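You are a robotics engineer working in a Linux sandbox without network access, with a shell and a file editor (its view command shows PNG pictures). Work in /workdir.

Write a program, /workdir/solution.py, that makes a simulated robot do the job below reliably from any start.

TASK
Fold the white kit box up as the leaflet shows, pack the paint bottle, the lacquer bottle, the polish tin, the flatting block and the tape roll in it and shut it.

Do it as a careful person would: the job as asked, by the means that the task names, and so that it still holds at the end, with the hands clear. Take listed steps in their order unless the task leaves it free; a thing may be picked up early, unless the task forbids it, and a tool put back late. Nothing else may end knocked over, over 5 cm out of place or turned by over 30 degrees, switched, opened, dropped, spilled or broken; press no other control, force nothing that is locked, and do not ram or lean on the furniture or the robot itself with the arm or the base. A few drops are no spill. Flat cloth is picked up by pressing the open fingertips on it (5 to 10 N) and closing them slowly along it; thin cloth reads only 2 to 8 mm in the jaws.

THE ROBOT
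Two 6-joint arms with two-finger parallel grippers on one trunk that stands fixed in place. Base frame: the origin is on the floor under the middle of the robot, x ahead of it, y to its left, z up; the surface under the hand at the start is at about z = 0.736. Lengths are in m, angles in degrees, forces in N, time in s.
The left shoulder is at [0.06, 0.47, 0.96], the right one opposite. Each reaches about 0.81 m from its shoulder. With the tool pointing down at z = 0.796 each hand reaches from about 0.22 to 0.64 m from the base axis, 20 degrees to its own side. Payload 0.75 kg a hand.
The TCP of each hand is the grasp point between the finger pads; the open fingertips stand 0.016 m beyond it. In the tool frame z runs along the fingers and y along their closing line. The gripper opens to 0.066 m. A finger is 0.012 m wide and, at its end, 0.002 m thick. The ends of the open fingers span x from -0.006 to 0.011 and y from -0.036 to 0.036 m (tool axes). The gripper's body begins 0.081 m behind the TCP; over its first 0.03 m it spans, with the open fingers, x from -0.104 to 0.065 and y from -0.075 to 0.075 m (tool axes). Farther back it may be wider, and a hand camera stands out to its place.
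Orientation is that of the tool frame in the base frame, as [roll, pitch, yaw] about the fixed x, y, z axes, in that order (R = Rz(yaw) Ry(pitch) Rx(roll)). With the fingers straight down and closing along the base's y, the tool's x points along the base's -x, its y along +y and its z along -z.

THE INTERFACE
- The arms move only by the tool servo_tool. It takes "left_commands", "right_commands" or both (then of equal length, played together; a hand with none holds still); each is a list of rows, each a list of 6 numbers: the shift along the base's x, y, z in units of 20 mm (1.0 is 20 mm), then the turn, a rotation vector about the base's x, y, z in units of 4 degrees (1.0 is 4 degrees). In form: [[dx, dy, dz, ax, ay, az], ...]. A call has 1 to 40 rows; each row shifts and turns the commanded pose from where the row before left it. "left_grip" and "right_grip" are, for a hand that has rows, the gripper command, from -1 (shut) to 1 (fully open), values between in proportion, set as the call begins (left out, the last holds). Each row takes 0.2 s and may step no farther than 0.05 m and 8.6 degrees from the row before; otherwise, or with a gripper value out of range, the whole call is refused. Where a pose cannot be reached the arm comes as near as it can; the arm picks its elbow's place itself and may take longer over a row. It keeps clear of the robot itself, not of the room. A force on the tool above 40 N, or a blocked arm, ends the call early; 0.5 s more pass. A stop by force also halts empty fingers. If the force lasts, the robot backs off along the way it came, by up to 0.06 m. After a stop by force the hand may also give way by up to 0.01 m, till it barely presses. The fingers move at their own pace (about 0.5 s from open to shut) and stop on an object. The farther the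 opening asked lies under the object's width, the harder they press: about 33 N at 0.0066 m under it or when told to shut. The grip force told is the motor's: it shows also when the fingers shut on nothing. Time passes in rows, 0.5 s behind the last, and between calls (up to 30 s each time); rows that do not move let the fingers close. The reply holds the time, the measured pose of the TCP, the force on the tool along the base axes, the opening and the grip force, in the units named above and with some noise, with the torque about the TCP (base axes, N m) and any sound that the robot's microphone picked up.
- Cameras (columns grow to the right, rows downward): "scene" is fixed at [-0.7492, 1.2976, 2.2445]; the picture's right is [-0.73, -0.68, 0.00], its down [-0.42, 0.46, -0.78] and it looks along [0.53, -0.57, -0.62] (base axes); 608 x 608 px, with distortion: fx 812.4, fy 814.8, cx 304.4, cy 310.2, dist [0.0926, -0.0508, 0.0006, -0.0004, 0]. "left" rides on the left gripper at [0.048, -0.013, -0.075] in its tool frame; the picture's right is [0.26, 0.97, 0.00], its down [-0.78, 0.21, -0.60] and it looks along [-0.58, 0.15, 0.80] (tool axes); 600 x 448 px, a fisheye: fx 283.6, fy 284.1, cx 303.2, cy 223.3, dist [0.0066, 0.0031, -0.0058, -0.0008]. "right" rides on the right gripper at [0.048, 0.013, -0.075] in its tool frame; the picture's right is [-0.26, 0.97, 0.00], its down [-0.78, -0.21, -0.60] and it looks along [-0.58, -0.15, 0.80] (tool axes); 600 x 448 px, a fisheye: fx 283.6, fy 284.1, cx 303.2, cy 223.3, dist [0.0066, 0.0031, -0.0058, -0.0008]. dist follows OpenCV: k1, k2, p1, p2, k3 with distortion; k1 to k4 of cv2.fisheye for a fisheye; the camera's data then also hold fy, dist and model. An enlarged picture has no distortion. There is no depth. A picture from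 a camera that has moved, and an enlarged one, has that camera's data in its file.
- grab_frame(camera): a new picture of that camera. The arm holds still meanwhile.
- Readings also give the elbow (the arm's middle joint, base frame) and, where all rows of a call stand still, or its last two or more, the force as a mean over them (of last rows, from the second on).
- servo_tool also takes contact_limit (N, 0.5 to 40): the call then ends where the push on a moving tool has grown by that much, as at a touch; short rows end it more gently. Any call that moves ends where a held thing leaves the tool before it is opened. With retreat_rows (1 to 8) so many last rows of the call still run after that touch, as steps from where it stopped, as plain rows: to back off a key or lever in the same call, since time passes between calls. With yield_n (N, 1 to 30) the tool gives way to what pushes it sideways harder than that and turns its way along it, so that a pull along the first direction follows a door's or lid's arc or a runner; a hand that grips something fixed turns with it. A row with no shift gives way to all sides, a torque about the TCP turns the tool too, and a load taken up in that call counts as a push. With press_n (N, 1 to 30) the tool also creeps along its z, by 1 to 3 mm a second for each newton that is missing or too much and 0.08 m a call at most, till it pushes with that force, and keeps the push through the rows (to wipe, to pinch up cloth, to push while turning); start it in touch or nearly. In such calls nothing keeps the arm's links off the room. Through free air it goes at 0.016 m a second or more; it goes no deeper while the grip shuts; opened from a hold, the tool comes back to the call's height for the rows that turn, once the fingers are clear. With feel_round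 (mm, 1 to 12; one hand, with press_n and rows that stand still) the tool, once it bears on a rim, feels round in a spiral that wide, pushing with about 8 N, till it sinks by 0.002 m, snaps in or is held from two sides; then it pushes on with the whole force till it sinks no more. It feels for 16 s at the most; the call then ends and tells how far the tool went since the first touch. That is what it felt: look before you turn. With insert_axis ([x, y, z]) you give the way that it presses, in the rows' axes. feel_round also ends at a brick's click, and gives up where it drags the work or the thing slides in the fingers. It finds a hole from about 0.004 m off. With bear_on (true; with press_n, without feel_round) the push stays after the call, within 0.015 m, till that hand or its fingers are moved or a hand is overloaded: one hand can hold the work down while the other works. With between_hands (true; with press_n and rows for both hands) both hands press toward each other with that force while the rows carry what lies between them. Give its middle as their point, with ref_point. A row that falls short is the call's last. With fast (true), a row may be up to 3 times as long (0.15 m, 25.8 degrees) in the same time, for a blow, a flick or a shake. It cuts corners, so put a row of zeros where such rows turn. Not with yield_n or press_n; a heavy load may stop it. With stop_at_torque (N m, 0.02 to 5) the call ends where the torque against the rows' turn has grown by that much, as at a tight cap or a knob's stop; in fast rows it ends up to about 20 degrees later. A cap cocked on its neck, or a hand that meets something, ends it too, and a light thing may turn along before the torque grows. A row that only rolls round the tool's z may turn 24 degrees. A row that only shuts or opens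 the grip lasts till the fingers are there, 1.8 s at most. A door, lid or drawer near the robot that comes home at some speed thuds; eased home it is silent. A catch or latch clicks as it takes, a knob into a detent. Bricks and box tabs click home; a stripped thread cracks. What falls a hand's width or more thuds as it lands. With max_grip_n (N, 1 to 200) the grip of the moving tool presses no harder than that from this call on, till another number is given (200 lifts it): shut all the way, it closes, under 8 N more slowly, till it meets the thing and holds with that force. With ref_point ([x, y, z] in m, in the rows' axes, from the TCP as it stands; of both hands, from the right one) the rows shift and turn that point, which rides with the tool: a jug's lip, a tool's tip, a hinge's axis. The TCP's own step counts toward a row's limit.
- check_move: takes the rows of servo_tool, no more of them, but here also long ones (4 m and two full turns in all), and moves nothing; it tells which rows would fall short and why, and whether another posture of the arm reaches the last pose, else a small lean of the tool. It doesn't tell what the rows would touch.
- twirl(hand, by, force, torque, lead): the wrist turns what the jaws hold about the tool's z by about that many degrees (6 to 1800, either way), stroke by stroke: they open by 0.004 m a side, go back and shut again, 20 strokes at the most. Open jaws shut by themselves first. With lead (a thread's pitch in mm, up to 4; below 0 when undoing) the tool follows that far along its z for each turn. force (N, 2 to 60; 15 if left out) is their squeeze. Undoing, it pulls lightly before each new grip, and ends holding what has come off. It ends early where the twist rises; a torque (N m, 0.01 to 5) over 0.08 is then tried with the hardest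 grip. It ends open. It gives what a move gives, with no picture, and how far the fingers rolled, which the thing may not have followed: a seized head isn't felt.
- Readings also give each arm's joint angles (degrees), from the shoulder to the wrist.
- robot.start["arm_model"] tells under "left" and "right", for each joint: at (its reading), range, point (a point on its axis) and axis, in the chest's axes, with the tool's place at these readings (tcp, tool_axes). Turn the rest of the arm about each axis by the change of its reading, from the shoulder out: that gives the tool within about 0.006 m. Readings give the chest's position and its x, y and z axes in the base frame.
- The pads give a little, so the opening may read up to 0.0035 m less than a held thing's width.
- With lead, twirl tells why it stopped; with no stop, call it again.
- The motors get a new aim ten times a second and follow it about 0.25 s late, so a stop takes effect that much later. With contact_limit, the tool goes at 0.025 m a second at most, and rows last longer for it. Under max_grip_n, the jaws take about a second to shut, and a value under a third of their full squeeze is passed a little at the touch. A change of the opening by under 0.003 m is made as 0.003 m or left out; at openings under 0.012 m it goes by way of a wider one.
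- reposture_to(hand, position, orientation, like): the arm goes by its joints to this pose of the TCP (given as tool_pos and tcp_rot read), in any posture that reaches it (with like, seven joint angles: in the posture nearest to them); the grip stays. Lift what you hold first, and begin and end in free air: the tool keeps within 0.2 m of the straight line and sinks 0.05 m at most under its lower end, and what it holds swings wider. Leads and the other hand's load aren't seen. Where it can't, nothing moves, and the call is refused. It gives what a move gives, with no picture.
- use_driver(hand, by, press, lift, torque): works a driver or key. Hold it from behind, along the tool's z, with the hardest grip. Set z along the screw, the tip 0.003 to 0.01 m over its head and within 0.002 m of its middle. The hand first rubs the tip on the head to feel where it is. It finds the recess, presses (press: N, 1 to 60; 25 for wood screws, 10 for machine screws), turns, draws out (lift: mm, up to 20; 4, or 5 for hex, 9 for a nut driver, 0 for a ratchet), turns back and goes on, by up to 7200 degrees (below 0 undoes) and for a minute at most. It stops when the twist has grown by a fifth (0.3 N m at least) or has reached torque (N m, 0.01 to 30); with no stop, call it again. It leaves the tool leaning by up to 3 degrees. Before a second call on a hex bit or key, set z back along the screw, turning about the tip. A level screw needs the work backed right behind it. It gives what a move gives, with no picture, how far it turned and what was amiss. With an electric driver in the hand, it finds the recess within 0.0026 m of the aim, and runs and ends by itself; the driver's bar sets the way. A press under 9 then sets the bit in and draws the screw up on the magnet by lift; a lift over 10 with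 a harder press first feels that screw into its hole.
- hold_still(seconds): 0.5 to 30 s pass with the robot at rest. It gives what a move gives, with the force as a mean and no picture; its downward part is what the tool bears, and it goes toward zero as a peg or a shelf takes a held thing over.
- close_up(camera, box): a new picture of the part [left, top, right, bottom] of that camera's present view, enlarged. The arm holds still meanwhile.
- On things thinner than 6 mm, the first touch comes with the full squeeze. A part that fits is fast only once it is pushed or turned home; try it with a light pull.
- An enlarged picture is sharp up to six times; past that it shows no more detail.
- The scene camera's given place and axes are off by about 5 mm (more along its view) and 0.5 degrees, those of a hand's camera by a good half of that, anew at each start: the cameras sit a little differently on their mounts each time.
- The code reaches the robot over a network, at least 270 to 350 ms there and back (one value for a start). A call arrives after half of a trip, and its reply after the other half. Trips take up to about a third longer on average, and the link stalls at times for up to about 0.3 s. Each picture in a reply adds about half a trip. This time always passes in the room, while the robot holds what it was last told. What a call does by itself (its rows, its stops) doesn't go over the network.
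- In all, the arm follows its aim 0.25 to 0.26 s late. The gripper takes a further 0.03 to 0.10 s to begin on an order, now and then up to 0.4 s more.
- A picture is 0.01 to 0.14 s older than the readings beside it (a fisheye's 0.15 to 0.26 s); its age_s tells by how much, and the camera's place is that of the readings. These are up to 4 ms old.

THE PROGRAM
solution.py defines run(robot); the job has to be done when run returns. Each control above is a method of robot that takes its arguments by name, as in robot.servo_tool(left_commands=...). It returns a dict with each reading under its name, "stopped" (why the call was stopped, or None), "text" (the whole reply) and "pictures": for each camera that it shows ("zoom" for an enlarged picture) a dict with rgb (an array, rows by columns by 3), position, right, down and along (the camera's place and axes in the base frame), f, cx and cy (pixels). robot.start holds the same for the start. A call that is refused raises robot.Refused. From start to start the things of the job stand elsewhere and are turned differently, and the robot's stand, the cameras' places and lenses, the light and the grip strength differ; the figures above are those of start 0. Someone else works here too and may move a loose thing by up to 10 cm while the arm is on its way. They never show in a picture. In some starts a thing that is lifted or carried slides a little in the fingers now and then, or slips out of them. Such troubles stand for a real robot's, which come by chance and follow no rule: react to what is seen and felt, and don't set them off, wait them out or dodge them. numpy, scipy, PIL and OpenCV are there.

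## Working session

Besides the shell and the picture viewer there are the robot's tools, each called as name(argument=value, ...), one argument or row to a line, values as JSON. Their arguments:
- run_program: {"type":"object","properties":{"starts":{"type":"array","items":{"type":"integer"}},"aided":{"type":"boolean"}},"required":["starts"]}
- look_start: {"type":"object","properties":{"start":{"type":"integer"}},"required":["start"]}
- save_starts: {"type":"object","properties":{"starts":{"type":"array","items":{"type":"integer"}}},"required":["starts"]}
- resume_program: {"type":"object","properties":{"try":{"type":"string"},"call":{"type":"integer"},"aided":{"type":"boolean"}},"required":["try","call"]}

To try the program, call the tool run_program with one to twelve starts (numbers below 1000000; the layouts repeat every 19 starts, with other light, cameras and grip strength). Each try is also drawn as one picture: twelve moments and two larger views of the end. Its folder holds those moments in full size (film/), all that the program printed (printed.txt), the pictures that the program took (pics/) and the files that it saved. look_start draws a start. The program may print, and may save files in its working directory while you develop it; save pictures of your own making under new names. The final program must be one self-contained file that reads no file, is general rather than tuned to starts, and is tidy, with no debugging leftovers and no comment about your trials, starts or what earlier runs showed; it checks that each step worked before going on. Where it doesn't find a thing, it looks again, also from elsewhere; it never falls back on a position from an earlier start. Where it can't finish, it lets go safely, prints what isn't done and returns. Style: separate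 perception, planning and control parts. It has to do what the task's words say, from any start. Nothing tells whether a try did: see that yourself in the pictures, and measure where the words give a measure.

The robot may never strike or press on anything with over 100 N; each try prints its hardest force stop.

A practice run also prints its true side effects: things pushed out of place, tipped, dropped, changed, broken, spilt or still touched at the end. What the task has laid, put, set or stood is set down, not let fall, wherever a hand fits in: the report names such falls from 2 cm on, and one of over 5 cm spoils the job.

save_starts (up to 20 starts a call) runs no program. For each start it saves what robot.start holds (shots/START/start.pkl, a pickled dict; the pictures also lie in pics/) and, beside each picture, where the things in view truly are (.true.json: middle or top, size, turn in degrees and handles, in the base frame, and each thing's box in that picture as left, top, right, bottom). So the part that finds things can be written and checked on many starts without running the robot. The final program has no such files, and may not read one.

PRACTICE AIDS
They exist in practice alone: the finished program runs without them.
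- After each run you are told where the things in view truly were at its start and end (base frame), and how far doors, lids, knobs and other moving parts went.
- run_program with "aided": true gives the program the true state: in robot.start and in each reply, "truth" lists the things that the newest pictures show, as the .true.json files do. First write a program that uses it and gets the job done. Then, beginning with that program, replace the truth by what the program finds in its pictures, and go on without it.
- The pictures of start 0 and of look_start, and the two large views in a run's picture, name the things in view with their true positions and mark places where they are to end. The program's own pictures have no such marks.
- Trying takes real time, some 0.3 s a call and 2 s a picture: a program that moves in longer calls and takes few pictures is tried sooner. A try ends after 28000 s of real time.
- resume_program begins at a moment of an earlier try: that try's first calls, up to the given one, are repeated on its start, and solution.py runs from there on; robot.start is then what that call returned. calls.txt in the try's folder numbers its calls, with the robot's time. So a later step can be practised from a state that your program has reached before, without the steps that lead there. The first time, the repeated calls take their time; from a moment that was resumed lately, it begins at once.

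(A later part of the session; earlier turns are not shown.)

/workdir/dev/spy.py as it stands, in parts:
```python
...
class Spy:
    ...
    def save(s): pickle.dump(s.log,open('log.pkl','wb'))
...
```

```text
truly, at the start (base frame, m): white kit box middle [0.369, -0.116, 0.738], turned 11.0 degrees; paint bottle middle [0.317, -0.388, 0.748], turned -111.0 degrees; white kit box inside top [0.368, -0.114, 0.74], turned 11.0 degrees; lacquer bottle middle [0.304, -0.492, 0.748], turned 40.0 degrees; polish tin middle [0.509, -0.397, 0.747], turned -84.0 degrees; flatting block middle [0.405, 0.342, 0.747], turned -79.0 degrees; tape roll middle [0.384, 0.449, 0.746], turned -152.0 degrees; white kit box inner wall middle [0.4, -0.282, 0.738], turned to -0.0 degrees (shut 90.0, open 0.0); white kit box wall top middle [0.395, -0.254, 0.738], turned to -0.0 degrees (shut 90.0, open 0.0); white kit box front wall middle [0.39, -0.226, 0.738], turned to -0.0 degrees (shut 90.0, open 0.0); white kit box lid middle [0.328, 0.1, 0.738], turned to 0.0 degrees (shut 90.0, open 0.0); white kit box back wall middle [0.348, -0.005, 0.738], turned to -0.0 degrees (shut 90.0, open 0.0); white kit box right front ear middle [0.51, -0.203, 0.738], turned to -0.0 degrees (shut 90.0, open 0.0); white kit box right lid wing middle [0.437, 0.124, 0.738], turned to 0.0 degrees (shut 90.0, open 0.0); white kit box left front ear middle [0.27, -0.249, 0.738], turned to -0.0 degrees (shut 90.0, open 0.0); white kit box right back ear middle [0.468, 0.017, 0.738], turned to 0.0 degrees (shut 90.0, open 0.0)
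truly, at the end (base frame, m): white kit box middle [0.403, -0.048, 0.738], turned 1.0 degrees; white kit box wall top middle [0.405, -0.131, 0.789], turned to 86.8 degrees (shut 90.0, open 0.0); white kit box front wall middle [0.405, -0.135, 0.764], turned to 89.4 degrees (shut 90.0, open 0.0); white kit box inner wall middle [0.405, -0.127, 0.764], turned to 92.4 degrees (shut 90.0, open 0.0); white kit box lid flap middle [0.405, -0.123, 0.767], turned to 87.0 degrees (shut 90.0, open 0.0); white kit box lid middle [0.403, -0.041, 0.789], turned to 92.7 degrees (shut 90.0, open 0.0); white kit box left side middle [0.306, -0.05, 0.764], turned to 89.3 degrees (shut 90.0, open 0.0); white kit box left lid wing middle [0.313, -0.046, 0.769], turned to 94.6 degrees (shut 90.0, open 0.0); white kit box back wall middle [0.401, 0.04, 0.764], turned to 87.6 degrees (shut 90.0, open 0.0); white kit box right side middle [0.5, -0.046, 0.764], turned to 89.3 degrees (shut 90.0, open 0.0); leaflet middle [0.73, -0.123, 0.869], turned -103.0 degrees
truly, parts that move: white kit box inner wall turns from 90 (shut) to 0 (open) degrees: -0 at the start, -0 to 109.4 on the way, 92.4 at the end; white kit box wall top turns from 90 (shut) to 0 (open) degrees: -0 at the start, -0 to 97 on the way, 86.8 at the end; white kit box front wall turns from 90 (shut) to 0 (open) degrees: -0 at the start, -0 to 91.5 on the way, 89.4 at the end; white kit box lid turns from 90 (shut) to 0 (open) degrees: 0 at the start, 0 to 92.7 on the way, 92.7 at the end; white kit box back wall turns from 90 (shut) to 0 (open) degrees: -0 at the start, -0.1 to 90.5 on the way, 87.6 at the end; white kit box right front ear turns from 90 (shut) to 0 (open) degrees: -0 at the start, -14 to 150.5 on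 the way, 89.6 at the end; white kit box right lid wing turns from 90 (shut) to 0 (open) degrees: 0 at the start, 0 to 160.5 on the way, 95 at the end; white kit box left front ear turns from 90 (shut) to 0 (open) degrees: -0 at the start, -20.7 to 150.6 on the way, 89.6 at the end
lock the front wall: the inner wall doesn't fold down
The box is folded, packed and shut.

start 81: the program ran to its end; ended at 1178 s after 505 calls; force stops 0; side effects: none; picture: runs/099_start81/film.png
truly, at the start (base frame, m): white kit box middle [0.473, -0.045, 0.735], turned -11.0 degrees; paint bottle middle [0.28, -0.332, 0.745], turned 154.0 degrees; white kit box inside top [0.473, -0.043, 0.737], turned -11.0 degrees; lacquer bottle middle [0.514, -0.298, 0.745], turned 23.0 degrees; polish tin middle [0.463, -0.445, 0.744], turned -169.0 degrees; flatting block middle [0.519, 0.351, 0.744], turned 172.0 degrees; tape roll middle [0.404, 0.378, 0.743], turned 41.0 degrees; white kit box left back ear middle [0.375, 0.089, 0.735], turned to 0.0 degrees (shut 90.0, open 0.0); white kit box left lid wing middle [0.407, 0.195, 0.735], turned to 0.0 degrees (shut 90.0, open 0.0); white kit box inner wall middle [0.439, -0.211, 0.735], turned to -0.0 degrees (shut 90.0, open 0.0); white kit box left front ear middle [0.331, -0.131, 0.735], turned to -0.0 degrees (shut 90.0, open 0.0); white kit box left side middle [0.353, -0.021, 0.735], turned to 0.0 degrees (shut 90.0, open 0.0); white kit box wall top middle [0.445, -0.183, 0.735], turned to -0.0 degrees (shut 90.0, open 0.0); white kit box front wall middle [0.451, -0.155, 0.735], turned to -0.0 degrees (shut 90.0, open 0.0); white kit box back wall middle [0.495, 0.065, 0.735], turned to -0.0 degrees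 (shut 90.0, open 0.0); white kit box lid middle [0.516, 0.17, 0.735], turned to 0.0 degrees (shut 90.0, open 0.0)
truly, at the end (base frame, m): white kit box middle [0.395, -0.051, 0.735], turned 0.0 degrees; white kit box wall top middle [0.394, -0.134, 0.787], turned to 78.9 degrees (shut 90.0, open 0.0); white kit box front wall middle [0.394, -0.138, 0.761], turned to 89.6 degrees (shut 90.0, open 0.0); white kit box inner wall middle [0.394, -0.131, 0.763], turned to 100.2 degrees (shut 90.0, open 0.0); white kit box lid flap middle [0.394, -0.127, 0.766], turned to 90.3 degrees (shut 90.0, open 0.0); white kit box lid middle [0.395, -0.046, 0.787], turned to 89.8 degrees (shut 90.0, open 0.0); white kit box left side middle [0.298, -0.051, 0.761], turned to 89.2 degrees (shut 90.0, open 0.0); white kit box back wall middle [0.395, 0.036, 0.761], turned to 89.8 degrees (shut 90.0, open 0.0); white kit box right side middle [0.491, -0.051, 0.761], turned to 89.2 degrees (shut 90.0, open 0.0)
truly, parts that move: white kit box left back ear turns from 90 (shut) to 0 (open) degrees: 0 at the start, -10.6 to 146.1 on the way, 89.6 at the end; white kit box left lid wing turns from 90 (shut) to 0 (open) degrees: 0 at the start, 0 to 162.8 on the way, 97 at the end; white kit box inner wall turns from 90 (shut) to 0 (open) degrees: -0 at the start, -0 to 121.5 on the way, 100.2 at the end; white kit box left front ear turns from 90 (shut) to 0 (open) degrees: -0 at the start, -24.1 to 149.8 on the way, 89.6 at the end; white kit box left side turns from 90 (shut) to 0 (open) degrees: 0 at the start, 0 to 144.8 on the way, 89.2 at the end; white kit box wall top turns from 90 (shut) to 0 (open) degrees: -0 at the start, -0 to 82.6 on the way, 78.9 at the end; white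 kit box front wall turns from 90 (shut) to 0 (open) degrees: -0 at the start, -0 to 91.8 on the way, 89.6 at the end; white kit box back wall turns from 90 (shut) to 0 (open) degrees: -0 at the start, -0.7 to 90.5 on the way, 89.8 at the end
The box is folded, packed and shut.

start 82: the program ran to its end; ended at 1129 s after 478 calls; force stops 0; side effects: none; picture: runs/099_start82/film.png
truly, at the start (base frame, m): white kit box middle [0.39, -0.05, 0.751], turned 0.0 degrees; paint bottle middle [0.35, -0.336, 0.76], turned -85.0 degrees; white kit box inside top [0.39, -0.048, 0.752], turned 0.0 degrees; lacquer bottle middle [0.384, -0.455, 0.76], turned -91.0 degrees; polish tin middle [0.491, -0.34, 0.759], turned 131.0 degrees; flatting block middle [0.283, 0.336, 0.759], turned -37.0 degrees; tape roll middle [0.444, 0.37, 0.758], turned 100.0 degrees; white kit box inner wall middle [0.39, -0.22, 0.751], turned to -0.0 degrees (shut 90.0, open 0.0); white kit box wall top middle [0.39, -0.191, 0.751], turned to -0.0 degrees (shut 90.0, open 0.0); white kit box front wall middle [0.39, -0.162, 0.751], turned to -0.0 degrees (shut 90.0, open 0.0); white kit box left front ear middle [0.268, -0.163, 0.751], turned to -0.0 degrees (shut 90.0, open 0.0); white kit box right front ear middle [0.512, -0.163, 0.751], turned to -0.0 degrees (shut 90.0, open 0.0); white kit box left back ear middle [0.268, 0.062, 0.751], turned to 0.0 degrees (shut 90.0, open 0.0); white kit box left side middle [0.268, -0.05, 0.751], turned to 0.0 degrees (shut 90.0, open 0.0); white kit box left lid wing middle [0.278, 0.172, 0.751], turned to 0.0 degrees (shut 90.0, open 0.0); white kit box back wall middle [0.39, 0.062, 0.751], turned to -0.0 degrees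 (shut 90.0, open 0.0)
truly, at the end (base frame, m): white kit box middle [0.399, -0.056, 0.751], turned 0.0 degrees; white kit box wall top middle [0.399, -0.139, 0.803], turned to 78.5 degrees (shut 90.0, open 0.0); white kit box front wall middle [0.399, -0.143, 0.777], turned to 89.6 degrees (shut 90.0, open 0.0); white kit box inner wall middle [0.399, -0.136, 0.778], turned to 100.6 degrees (shut 90.0, open 0.0); white kit box lid flap middle [0.399, -0.131, 0.781], turned to 87.5 degrees (shut 90.0, open 0.0); white kit box lid middle [0.399, -0.049, 0.802], turned to 92.2 degrees (shut 90.0, open 0.0); white kit box left lid wing middle [0.308, -0.053, 0.783], turned to 94.8 degrees (shut 90.0, open 0.0); white kit box left side middle [0.302, -0.056, 0.777], turned to 89.2 degrees (shut 90.0, open 0.0); white kit box back wall middle [0.398, 0.032, 0.777], turned to 87.6 degrees (shut 90.0, open 0.0); white kit box right side middle [0.495, -0.055, 0.777], turned to 89.2 degrees (shut 90.0, open 0.0)
truly, parts that move: white kit box inner wall turns from 90 (shut) to 0 (open) degrees: -0 at the start, -0 to 117.4 on the way, 100.6 at the end; white kit box wall top turns from 90 (shut) to 0 (open) degrees: -0 at the start, -0 to 81.2 on the way, 78.5 at the end; white kit box front wall turns from 90 (shut) to 0 (open) degrees: -0 at the start, -0 to 92.2 on the way, 89.6 at the end; white kit box left front ear turns from 90 (shut) to 0 (open) degrees: -0 at the start, -19 to 151.6 on the way, 89.6 at the end; white kit box right front ear turns from 90 (shut) to 0 (open) degrees: -0 at the start, -14.1 to 149.3 on the way, 89.6 at the end; white kit box left back ear turns from 90 (shut) to 0 (open) degrees: 0 at the start, -7.5 to 147.8 on the way,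 89.6 at the end; white kit box left side turns from 90 (shut) to 0 (open) degrees: 0 at the start, 0 to 142.9 on the way, 89.2 at the end; white kit box left lid wing turns from 90 (shut) to 0 (open) degrees: 0 at the start, 0 to 159.9 on the way, 94.8 at the end
The box is folded, packed and shut.

start 83: the program ran to its end; ended at 1206 s after 531 calls; force stops 0; side effects: none; picture: runs/099_start83/film.png
truly, at the start (base frame, m): white kit box middle [0.4, 0.053, 0.75], turned -173.0 degrees; paint bottle middle [0.38, -0.348, 0.759], turned 126.0 degrees; white kit box inside top [0.401, 0.051, 0.751], turned -173.0 degrees; lacquer bottle middle [0.334, -0.531, 0.759], turned -17.0 degrees; polish tin middle [0.258, -0.351, 0.758], turned -64.0 degrees; flatting block middle [0.512, 0.312, 0.758], turned 119.0 degrees; tape roll middle [0.389, 0.318, 0.757], turned 57.0 degrees; white kit box right side middle [0.279, 0.038, 0.75], turned to 0.0 degrees (shut 90.0, open 0.0); white kit box right lid wing middle [0.316, -0.181, 0.75], turned to 0.0 degrees (shut 90.0, open 0.0); white kit box right front ear middle [0.266, 0.15, 0.75], turned to -0.0 degrees (shut 90.0, open 0.0); white kit box right back ear middle [0.293, -0.073, 0.75], turned to 0.0 degrees (shut 90.0, open 0.0); white kit box lid middle [0.427, -0.164, 0.75], turned to 0.0 degrees (shut 90.0, open 0.0); white kit box front wall middle [0.387, 0.165, 0.75], turned to -0.0 degrees (shut 90.0, open 0.0); white kit box back wall middle [0.414, -0.058, 0.75], turned to -0.0 degrees (shut 90.0, open 0.0); white kit box lid flap middle [0.439, -0.266, 0.75], turned to 0.0 degrees (shut 90.0, open 0.0); white kit box wall top middle [0.383, 0.193, 0.75], turned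 to -0.0 degrees (shut 90.0, open 0.0)
truly, at the end (base frame, m): white kit box wall top middle [0.404, 0.133, 0.802], turned to 78.6 degrees (shut 90.0, open 0.0); white kit box front wall middle [0.404, 0.136, 0.776], turned to 89.6 degrees (shut 90.0, open 0.0); white kit box inner wall middle [0.404, 0.129, 0.777], turned to 100.4 degrees (shut 90.0, open 0.0); white kit box lid flap middle [0.404, 0.126, 0.779], turned to 89.9 degrees (shut 90.0, open 0.0); white kit box lid middle [0.404, 0.045, 0.801], turned to 90.3 degrees (shut 90.0, open 0.0); white kit box right side middle [0.307, 0.05, 0.776], turned to 89.2 degrees (shut 90.0, open 0.0); white kit box back wall middle [0.404, -0.037, 0.776], turned to 89.9 degrees (shut 90.0, open 0.0); white kit box left side middle [0.501, 0.049, 0.776], turned to 89.2 degrees (shut 90.0, open 0.0)
truly, parts that move: white kit box right side turns from 90 (shut) to 0 (open) degrees: 0 at the start, 0 to 145.9 on the way, 89.2 at the end; white kit box right lid wing turns from 90 (shut) to 0 (open) degrees: 0 at the start, 0 to 161.4 on the way, 96.1 at the end; white kit box right front ear turns from 90 (shut) to 0 (open) degrees: -0 at the start, -27.2 to 151.2 on the way, 89.6 at the end; white kit box right back ear turns from 90 (shut) to 0 (open) degrees: 0 at the start, -12.6 to 149.1 on the way, 89.7 at the end; white kit box lid turns from 90 (shut) to 0 (open) degrees: 0 at the start, -2 to 90.3 on the way, 90.3 at the end; white kit box front wall turns from 90 (shut) to 0 (open) degrees: -0 at the start, -0 to 91.9 on the way, 89.6 at the end; white kit box back wall turns from 90 (shut) to 0 (open) degrees: -0 at the start, -0.3 to 90.5 on the way, 89.9 at the end; white kit box lid flap turns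 from 90 (shut) to 0 (open) degrees: 0 at the start, 0 to 97.4 on the way, 89.9 at the end
pack the tape roll: stopped in row 5 (left hand): the held thing left the tool; the commanded pose is now the measured one
The box is folded, packed and shut.

start 84: the program ran to its end; ended at 1238 s after 544 calls; force stops 0; side effects: none; picture: runs/099_start84/film.png
truly, at the start (base frame, m): white kit box middle [0.488, -0.014, 0.732], turned 179.0 degrees; paint bottle middle [0.297, -0.327, 0.741], turned 13.0 degrees; white kit box inside top [0.488, -0.016, 0.733], turned 179.0 degrees; lacquer bottle middle [0.553, -0.424, 0.741], turned 93.0 degrees; polish tin middle [0.366, -0.42, 0.74], turned 127.0 degrees; flatting block middle [0.404, 0.296, 0.74], turned -30.0 degrees; tape roll middle [0.574, 0.3, 0.739], turned -81.0 degrees; white kit box right lid wing middle [0.372, -0.234, 0.732], turned to 0.0 degrees (shut 90.0, open 0.0); white kit box lid flap middle [0.482, -0.336, 0.732], turned to 0.0 degrees (shut 90.0, open 0.0); white kit box lid middle [0.484, -0.233, 0.732], turned to 0.0 degrees (shut 90.0, open 0.0); white kit box right side middle [0.366, -0.011, 0.732], turned to 0.0 degrees (shut 90.0, open 0.0); white kit box right front ear middle [0.368, 0.101, 0.732], turned to -0.0 degrees (shut 90.0, open 0.0); white kit box right back ear middle [0.364, -0.123, 0.732], turned to 0.0 degrees (shut 90.0, open 0.0); white kit box back wall middle [0.486, -0.126, 0.732], turned to -0.0 degrees (shut 90.0, open 0.0); white kit box left lid wing middle [0.595, -0.239, 0.732], turned to 0.0 degrees (shut 90.0, open 0.0); white kit box front wall middle [0.49, 0.098, 0.732], turned to -0.0 degrees (shut 90.0, open 0.0)
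truly, at the end (base frame, m): white kit box middle [0.408, 0.053, 0.732], turned 179.0 degrees; white kit box wall top middle [0.409, 0.136, 0.783], turned to 79.9 degrees (shut 90.0, open 0.0); white kit box front wall middle [0.409, 0.139, 0.757], turned to 89.5 degrees (shut 90.0, open 0.0); white kit box inner wall middle [0.409, 0.132, 0.759], turned to 99.2 degrees (shut 90.0, open 0.0); white kit box lid flap middle [0.409, 0.129, 0.76], turned to 89.7 degrees (shut 90.0, open 0.0); white kit box lid middle [0.408, 0.048, 0.782], turned to 90.5 degrees (shut 90.0, open 0.0); white kit box right lid wing middle [0.318, 0.052, 0.762], turned to 94.5 degrees (shut 90.0, open 0.0); white kit box right side middle [0.311, 0.054, 0.757], turned to 89.2 degrees (shut 90.0, open 0.0); white kit box back wall middle [0.407, -0.034, 0.757], turned to 89.9 degrees (shut 90.0, open 0.0); white kit box left side middle [0.505, 0.052, 0.757], turned to 89.2 degrees (shut 90.0, open 0.0)
truly, parts that move: white kit box right lid wing turns from 90 (shut) to 0 (open) degrees: 0 at the start, 0 to 158.9 on the way, 94.5 at the end; white kit box lid flap turns from 90 (shut) to 0 (open) degrees: 0 at the start, 0 to 97 on the way, 89.7 at the end; white kit box lid turns from 90 (shut) to 0 (open) degrees: 0 at the start, -2 to 90.5 on the way, 90.5 at the end; white kit box right side turns from 90 (shut) to 0 (open) degrees: 0 at the start, 0 to 143.7 on the way, 89.2 at the end; white kit box right front ear turns from 90 (shut) to 0 (open) degrees: -0 at the start, -21.3 to 152.3 on the way, 89.6 at the end; white kit box right back ear turns from 90 (shut) to 0 (open) degrees: 0 at the start, -8.7 to 149.9 on the way, 89.6 at the end; white kit box back wall turns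 from 90 (shut) to 0 (open) degrees: -0 at the start, -0.1 to 90.5 on the way, 89.9 at the end; white kit box left lid wing turns from 90 (shut) to 0 (open) degrees: 0 at the start, 0 to 161.8 on the way, 96.4 at the end
The box is folded, packed and shut.

start 85: the program ran to its end; ended at 1195 s after 539 calls; force stops 0; side effects: none; picture: runs/099_start85/film.png
truly, at the start (base frame, m): white kit box middle [0.471, -0.101, 0.75], turned -6.0 degrees; paint bottle middle [0.33, -0.36, 0.759], turned 138.0 degrees; white kit box inside top [0.471, -0.099, 0.751], turned -6.0 degrees; lacquer bottle middle [0.589, -0.413, 0.759], turned 154.0 degrees; polish tin middle [0.418, -0.401, 0.758], turned -78.0 degrees; flatting block middle [0.59, 0.388, 0.758], turned 178.0 degrees; tape roll middle [0.466, 0.332, 0.757], turned 148.0 degrees; white kit box left lid wing middle [0.383, 0.132, 0.75], turned to 0.0 degrees (shut 90.0, open 0.0); white kit box left front ear middle [0.338, -0.2, 0.75], turned to -0.0 degrees (shut 90.0, open 0.0); white kit box left back ear middle [0.361, 0.023, 0.75], turned to 0.0 degrees (shut 90.0, open 0.0); white kit box wall top middle [0.457, -0.241, 0.75], turned to -0.0 degrees (shut 90.0, open 0.0); white kit box front wall middle [0.46, -0.213, 0.75], turned to -0.0 degrees (shut 90.0, open 0.0); white kit box inner wall middle [0.454, -0.27, 0.75], turned to -0.0 degrees (shut 90.0, open 0.0); white kit box lid middle [0.494, 0.117, 0.75], turned to 0.0 degrees (shut 90.0, open 0.0); white kit box left side middle [0.35, -0.088, 0.75], turned to 0.0 degrees (shut 90.0, open 0.0); white kit box back wall middle [0.483, 0.011, 0.75], turned to -0.0 degrees (shut 90.0, open 0.0)
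truly, at the end (base frame, m): white kit box wall top middle [0.405, -0.13, 0.801], turned to 82.8 degrees (shut 90.0, open 0.0); white kit box front wall middle [0.405, -0.133, 0.776], turned to 89.5 degrees (shut 90.0, open 0.0); white kit box inner wall middle [0.405, -0.126, 0.777], turned to 96.3 degrees (shut 90.0, open 0.0); white kit box lid middle [0.406, -0.042, 0.8], turned to 90.7 degrees (shut 90.0, open 0.0); white kit box left side middle [0.309, -0.046, 0.776], turned to 89.3 degrees (shut 90.0, open 0.0); white kit box back wall middle [0.406, 0.04, 0.776], turned to 90.1 degrees (shut 90.0, open 0.0); white kit box right side middle [0.502, -0.047, 0.776], turned to 89.3 degrees (shut 90.0, open 0.0)
truly, parts that move: white kit box left lid wing turns from 90 (shut) to 0 (open) degrees: 0 at the start, 0 to 162 on the way, 96.5 at the end; white kit box left front ear turns from 90 (shut) to 0 (open) degrees: -0 at the start, -21.5 to 151.7 on the way, 89.6 at the end; white kit box left back ear turns from 90 (shut) to 0 (open) degrees: 0 at the start, -9 to 148 on the way, 89.6 at the end; white kit box wall top turns from 90 (shut) to 0 (open) degrees: -0 at the start, -0 to 86.7 on the way, 82.8 at the end; white kit box front wall turns from 90 (shut) to 0 (open) degrees: -0 at the start, -0 to 92.2 on the way, 89.5 at the end; white kit box inner wall turns from 90 (shut) to 0 (open) degrees: -0 at the start, -0 to 121.3 on the way, 96.3 at the end; white kit box lid turns from 90 (shut) to 0 (open) degrees: 0 at the start, -2.5 to 90.7 on the way, 90.7 at the end; white kit box left side turns from 90 (shut) to 0 (open) degrees: 0 at the start, 0 to 143.8 on the way, 89.3 at the end
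The box is folded, packed and shut.
```

```bash
cd /workdir && md5sum solution.py old/final_099.py && ls -d runs/099* && ls runs/099_start73 && ls runs/099_start73/pics | tail -30
```

```text
1f71fb6a1996e6b2b772b05f448bc386  solution.py
1f71fb6a1996e6b2b772b05f448bc386  old/final_099.py
runs/099_start73
runs/099_start74
runs/099_start75
runs/099_start76
runs/099_start77
runs/099_start79
runs/099_start80
runs/099_start81
runs/099_start82
runs/099_start83
runs/099_start84
runs/099_start85
calls.txt
film
film.png
pics
printed.txt
solution.py
490_left.json
490_left.png
494_right.json
494_right.png
498_left.json
498_left.png
500_left.json
500_left.png
510_left.json
510_left.png
514_right.json
514_right.png
515_right.json
515_right.png
517_right.json
517_right.png
519_right.json
519_right.png
520_left.json
520_left.png
535_right.json
535_right.png
538_right.json
538_right.png
539_left.json
539_left.png
544_right.json
544_right.png
545_left.json
545_left.png
```

```bash
cd /workdir && for d in runs/099*; do echo "== $d"; cat $d/printed.txt; done
```

```text
== runs/099_start73
The box is folded, packed and shut.
== runs/099_start74
The box is folded, packed and shut.
== runs/099_start75
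lock the front wall: the inner wall doesn't fold down
The box is folded, packed and shut.
== runs/099_start76
The box is folded, packed and shut.
== runs/099_start77
The box is folded, packed and shut.
== runs/099_start79
The box is folded, packed and shut.
== runs/099_start80
lock the front wall: the inner wall doesn't fold down
The box is folded, packed and shut.
== runs/099_start81
The box is folded, packed and shut.
== runs/099_start82
The box is folded, packed and shut.
== runs/099_start83
pack the tape roll: stopped in row 5 (left hand): the held thing left the tool; the commanded pose is now the measured one
The box is folded, packed and shut.
== runs/099_start84
The box is folded, packed and shut.
== runs/099_start85
The box is folded, packed and shut.
```

```bash
cd /workdir && grep -n "def check_packing" -A40 solution.py | head -80; tail -60 runs/099_start73/calls.txt | cut -c1-160; ls runs/099_start73/film
```

```text
1718:    def check_packing(self):
1719-        """Look at all things in the tray once more, and pack again what is out of place."""
1720-        self.look_into_tray()
1721-        views = [self.mover.view(self.hand(FRONT))]
1722-        self.travel({FRONT: STEEP_LOOKOUT})
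1723-        views.append(self.mover.view(self.hand(FRONT)))
1724-        for name in BERTHS:
1725-            if not (self.scene.see_item(name, views, 60) and is_packed(name, self.scene.items[name], self.box)):
1726-                self.pack(name)
1727-
1728-
1729-class Job(Packer):
1730-    """Folds the box and shuts it."""
1731-
1732-    def spot(self):
1733-        """Where both hands reach what is to be folded next."""
1734-        return work_spot(self.scene.table, self.box, *(LID_SPOT if self.folds["front"] > 80 else BLANK_SPOT))
1735-
1736-    def lay_out(self):
1737-        """Slide the blank to its spot under two fingertips."""
1738-        for slack in (1, 1, 1, 1.5, 2):
1739-            holds = [drag_hold(role, self.box, self.spot()) for role in (FRONT, BACK)]
1740-            self.inspect({hold.role: hold.stop(90) for hold in holds})
1741-            if self.is_at(self.spot(), slack):
1742-                return
1743-            self.travel({hold.role: hold.stop(8) for hold in holds}, 0)
1744-            for hold in holds:
1745-                self.go(hold.role, [hold.stop(3), hold.stop(3, drag_force(hold, self.box, self.spot()))], speed=40)
1746-            self.slide((FRONT, BACK), self.spot())
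1747-        raise Trouble("the blank doesn't slide")
1748-
1749-    def keep_in_place(self):
1750-        if self.is_at(self.spot(), 2.5):
1751-            return
1752-        self.withdraw()
1753-        if self.folds["front"] > 80:
1754-            self.shift_tray(self.spot())
1755-        else:
1756-            self.lay_out()
1757-
1758-    def pry(self, name, crease):
437 1009.0 s servo_tool
438 1011.5 s servo_tool
439 1013.4 s servo_tool
440 1015.6 s servo_tool
441 1017.4 s servo_tool
442 1017.8 s grab_frame
443 1020.0 s servo_tool
444 1025.5 s servo_tool
445 1028.4 s servo_tool
446 1028.8 s grab_frame
447 1032.2 s servo_tool
448 1035.8 s servo_tool
449 1036.1 s grab_frame
450 1038.1 s servo_tool
451 1038.4 s grab_frame
452 1039.9 s servo_tool
453 1041.8 s servo_tool
454 1044.8 s servo_tool
455 1053.6 s servo_tool
456 1054.6 s servo_tool
457 1057.1 s servo_tool
458 1059.0 s servo_tool
459 1061.3 s servo_tool
460 1063.0 s servo_tool
461 1063.4 s grab_frame
462 1065.4 s servo_tool
463 1069.1 s servo_tool
464 1071.9 s servo_tool
465 1072.3 s grab_frame
466 1073.0 s grab_frame
467 1075.0 s servo_tool
468 1075.2 s grab_frame
469 1081.2 s servo_tool
470 1081.6 s grab_frame
471 1082.2 s grab_frame
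472 1085.8 s servo_tool
473 1087.8 s servo_tool
474 1090.6 s servo_tool
475 1097.1 s servo_tool
476 1098.5 s servo_tool
477 1100.5 s servo_tool
478 1103.1 s servo_tool
479 1104.8 s servo_tool
480 1110.7 s servo_tool
481 1114.1 s servo_tool
482 1117.7 s servo_tool
483 1119.1 s servo_tool
484 1123.3 s servo_tool
485 1123.7 s grab_frame
486 1126.1 s servo_tool
487 1130.5 s servo_tool
488 1130.8 s grab_frame
489 1131.3 s grab_frame
490 1134.6 s servo_tool
491 1136.8 s servo_tool
492 1138.4 s servo_tool
493 1140.5 s servo_tool
494 1140.8 s grab_frame
495 1141.4 s grab_frame
496 1145.5 s servo_tool
00_0s.png
01_38s.png
02_68s.png
03_142s.png
04_188s.png
05_282s.png
06_369s.png
07_519s.png
08_645s.png
09_881s.png
10_1032s.png
11_1146s.png
```

```bash
cd /workdir && cat > /tmp/m1.py <<'E'
import sys,glob,os
from PIL import Image, ImageDraw
run=sys.argv[1]
ds=sorted(glob.glob(f'runs/{run}_start*'))
d=ds[0]
ps=sorted(glob.glob(d+'/pics/*.png'))[-24:]
W=Image.new('RGB',(6*300,4*224))
for i,p in enumerate(ps):
    im=Image.open(p).convert('RGB').resize((300,224)); ImageDraw.Draw(im).text((2,2),os.path.basename(p),fill='red'); W.paste(im,((i%6)*300,(i//6)*224))
W.save('/tmp/m1.png')
E
python3 /tmp/m1.py 099
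```

```text
(no output)
```

View /tmp/m1.png

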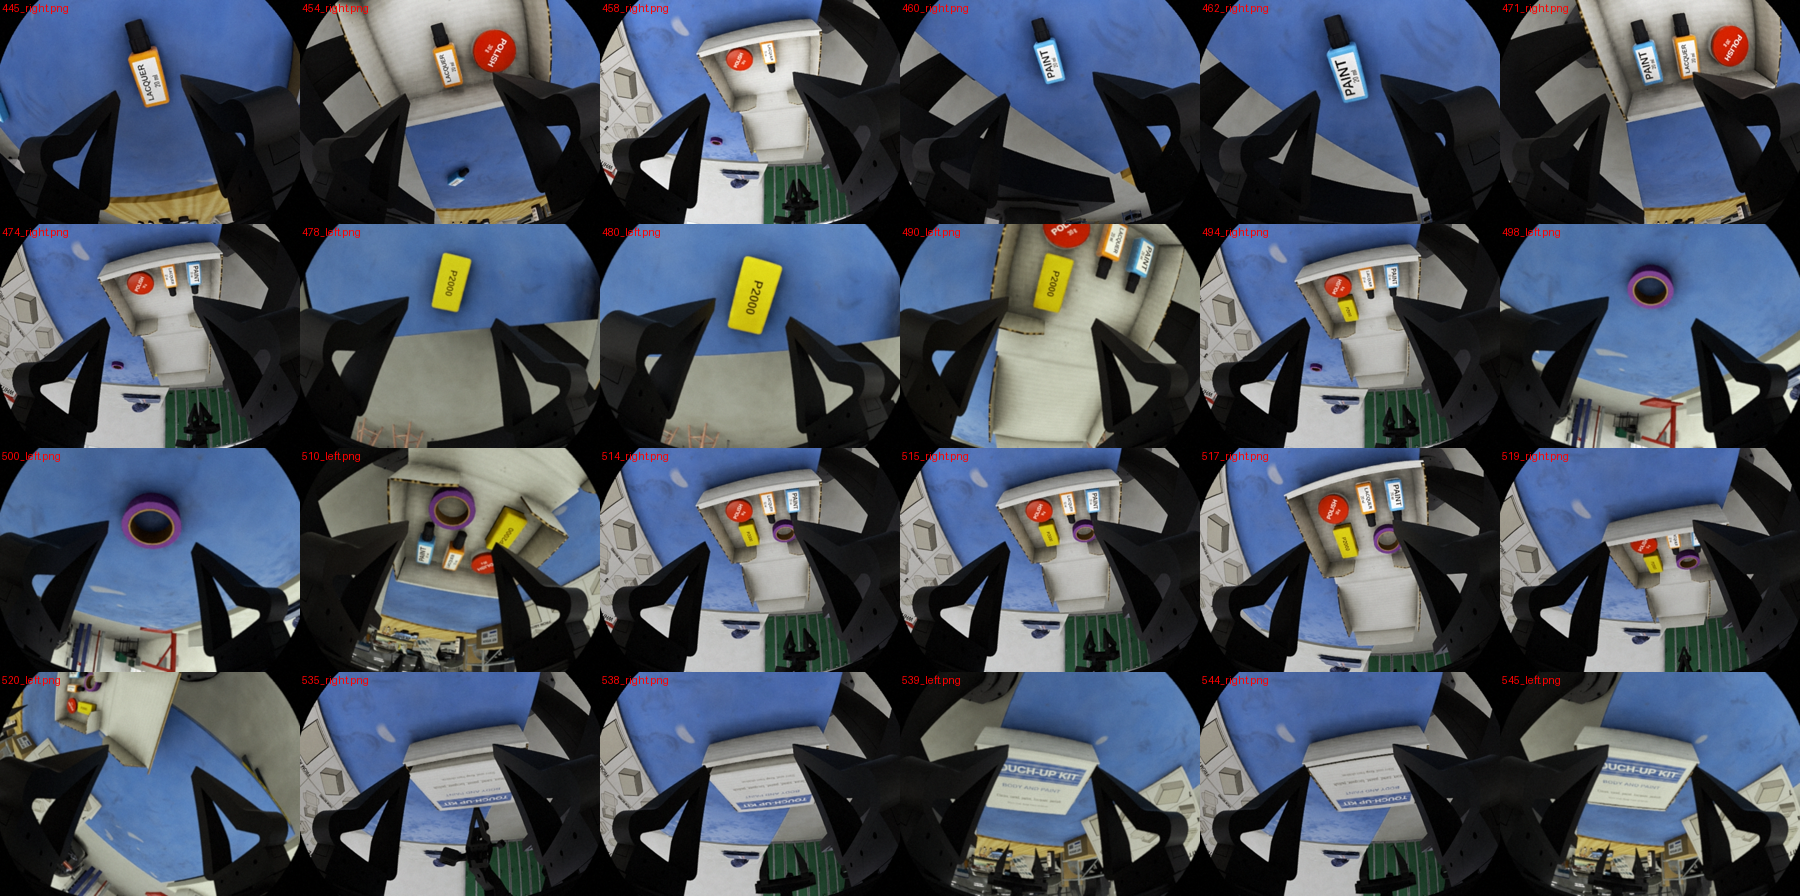

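```bash
cd /workdir && cat > dev/ends.py <<'E'
import sys,glob,os
from PIL import Image, ImageDraw
run=sys.argv[1]
ds=sorted(glob.glob(f'runs/{run}_start*'))
for name,k in (('packed',-8),('shut',-2)):
    W=Image.new('RGB',(4*480,3*358))
    for i,d in enumerate(ds):
        ps=sorted(glob.glob(d+'/pics/*.png'),key=lambda p:int(os.path.basename(p).split('_')[0]))
        p=ps[k]
        im=Image.open(p).convert('RGB').resize((480,358)); ImageDraw.Draw(im).text((2,2),d[5:]+' '+os.path.basename(p),fill='red'); W.paste(im,((i%4)*480,(i//4)*358))
    W.save(f'/tmp/{name}.png')
E
python3 dev/ends.py 099
```

```text
(no output)
```

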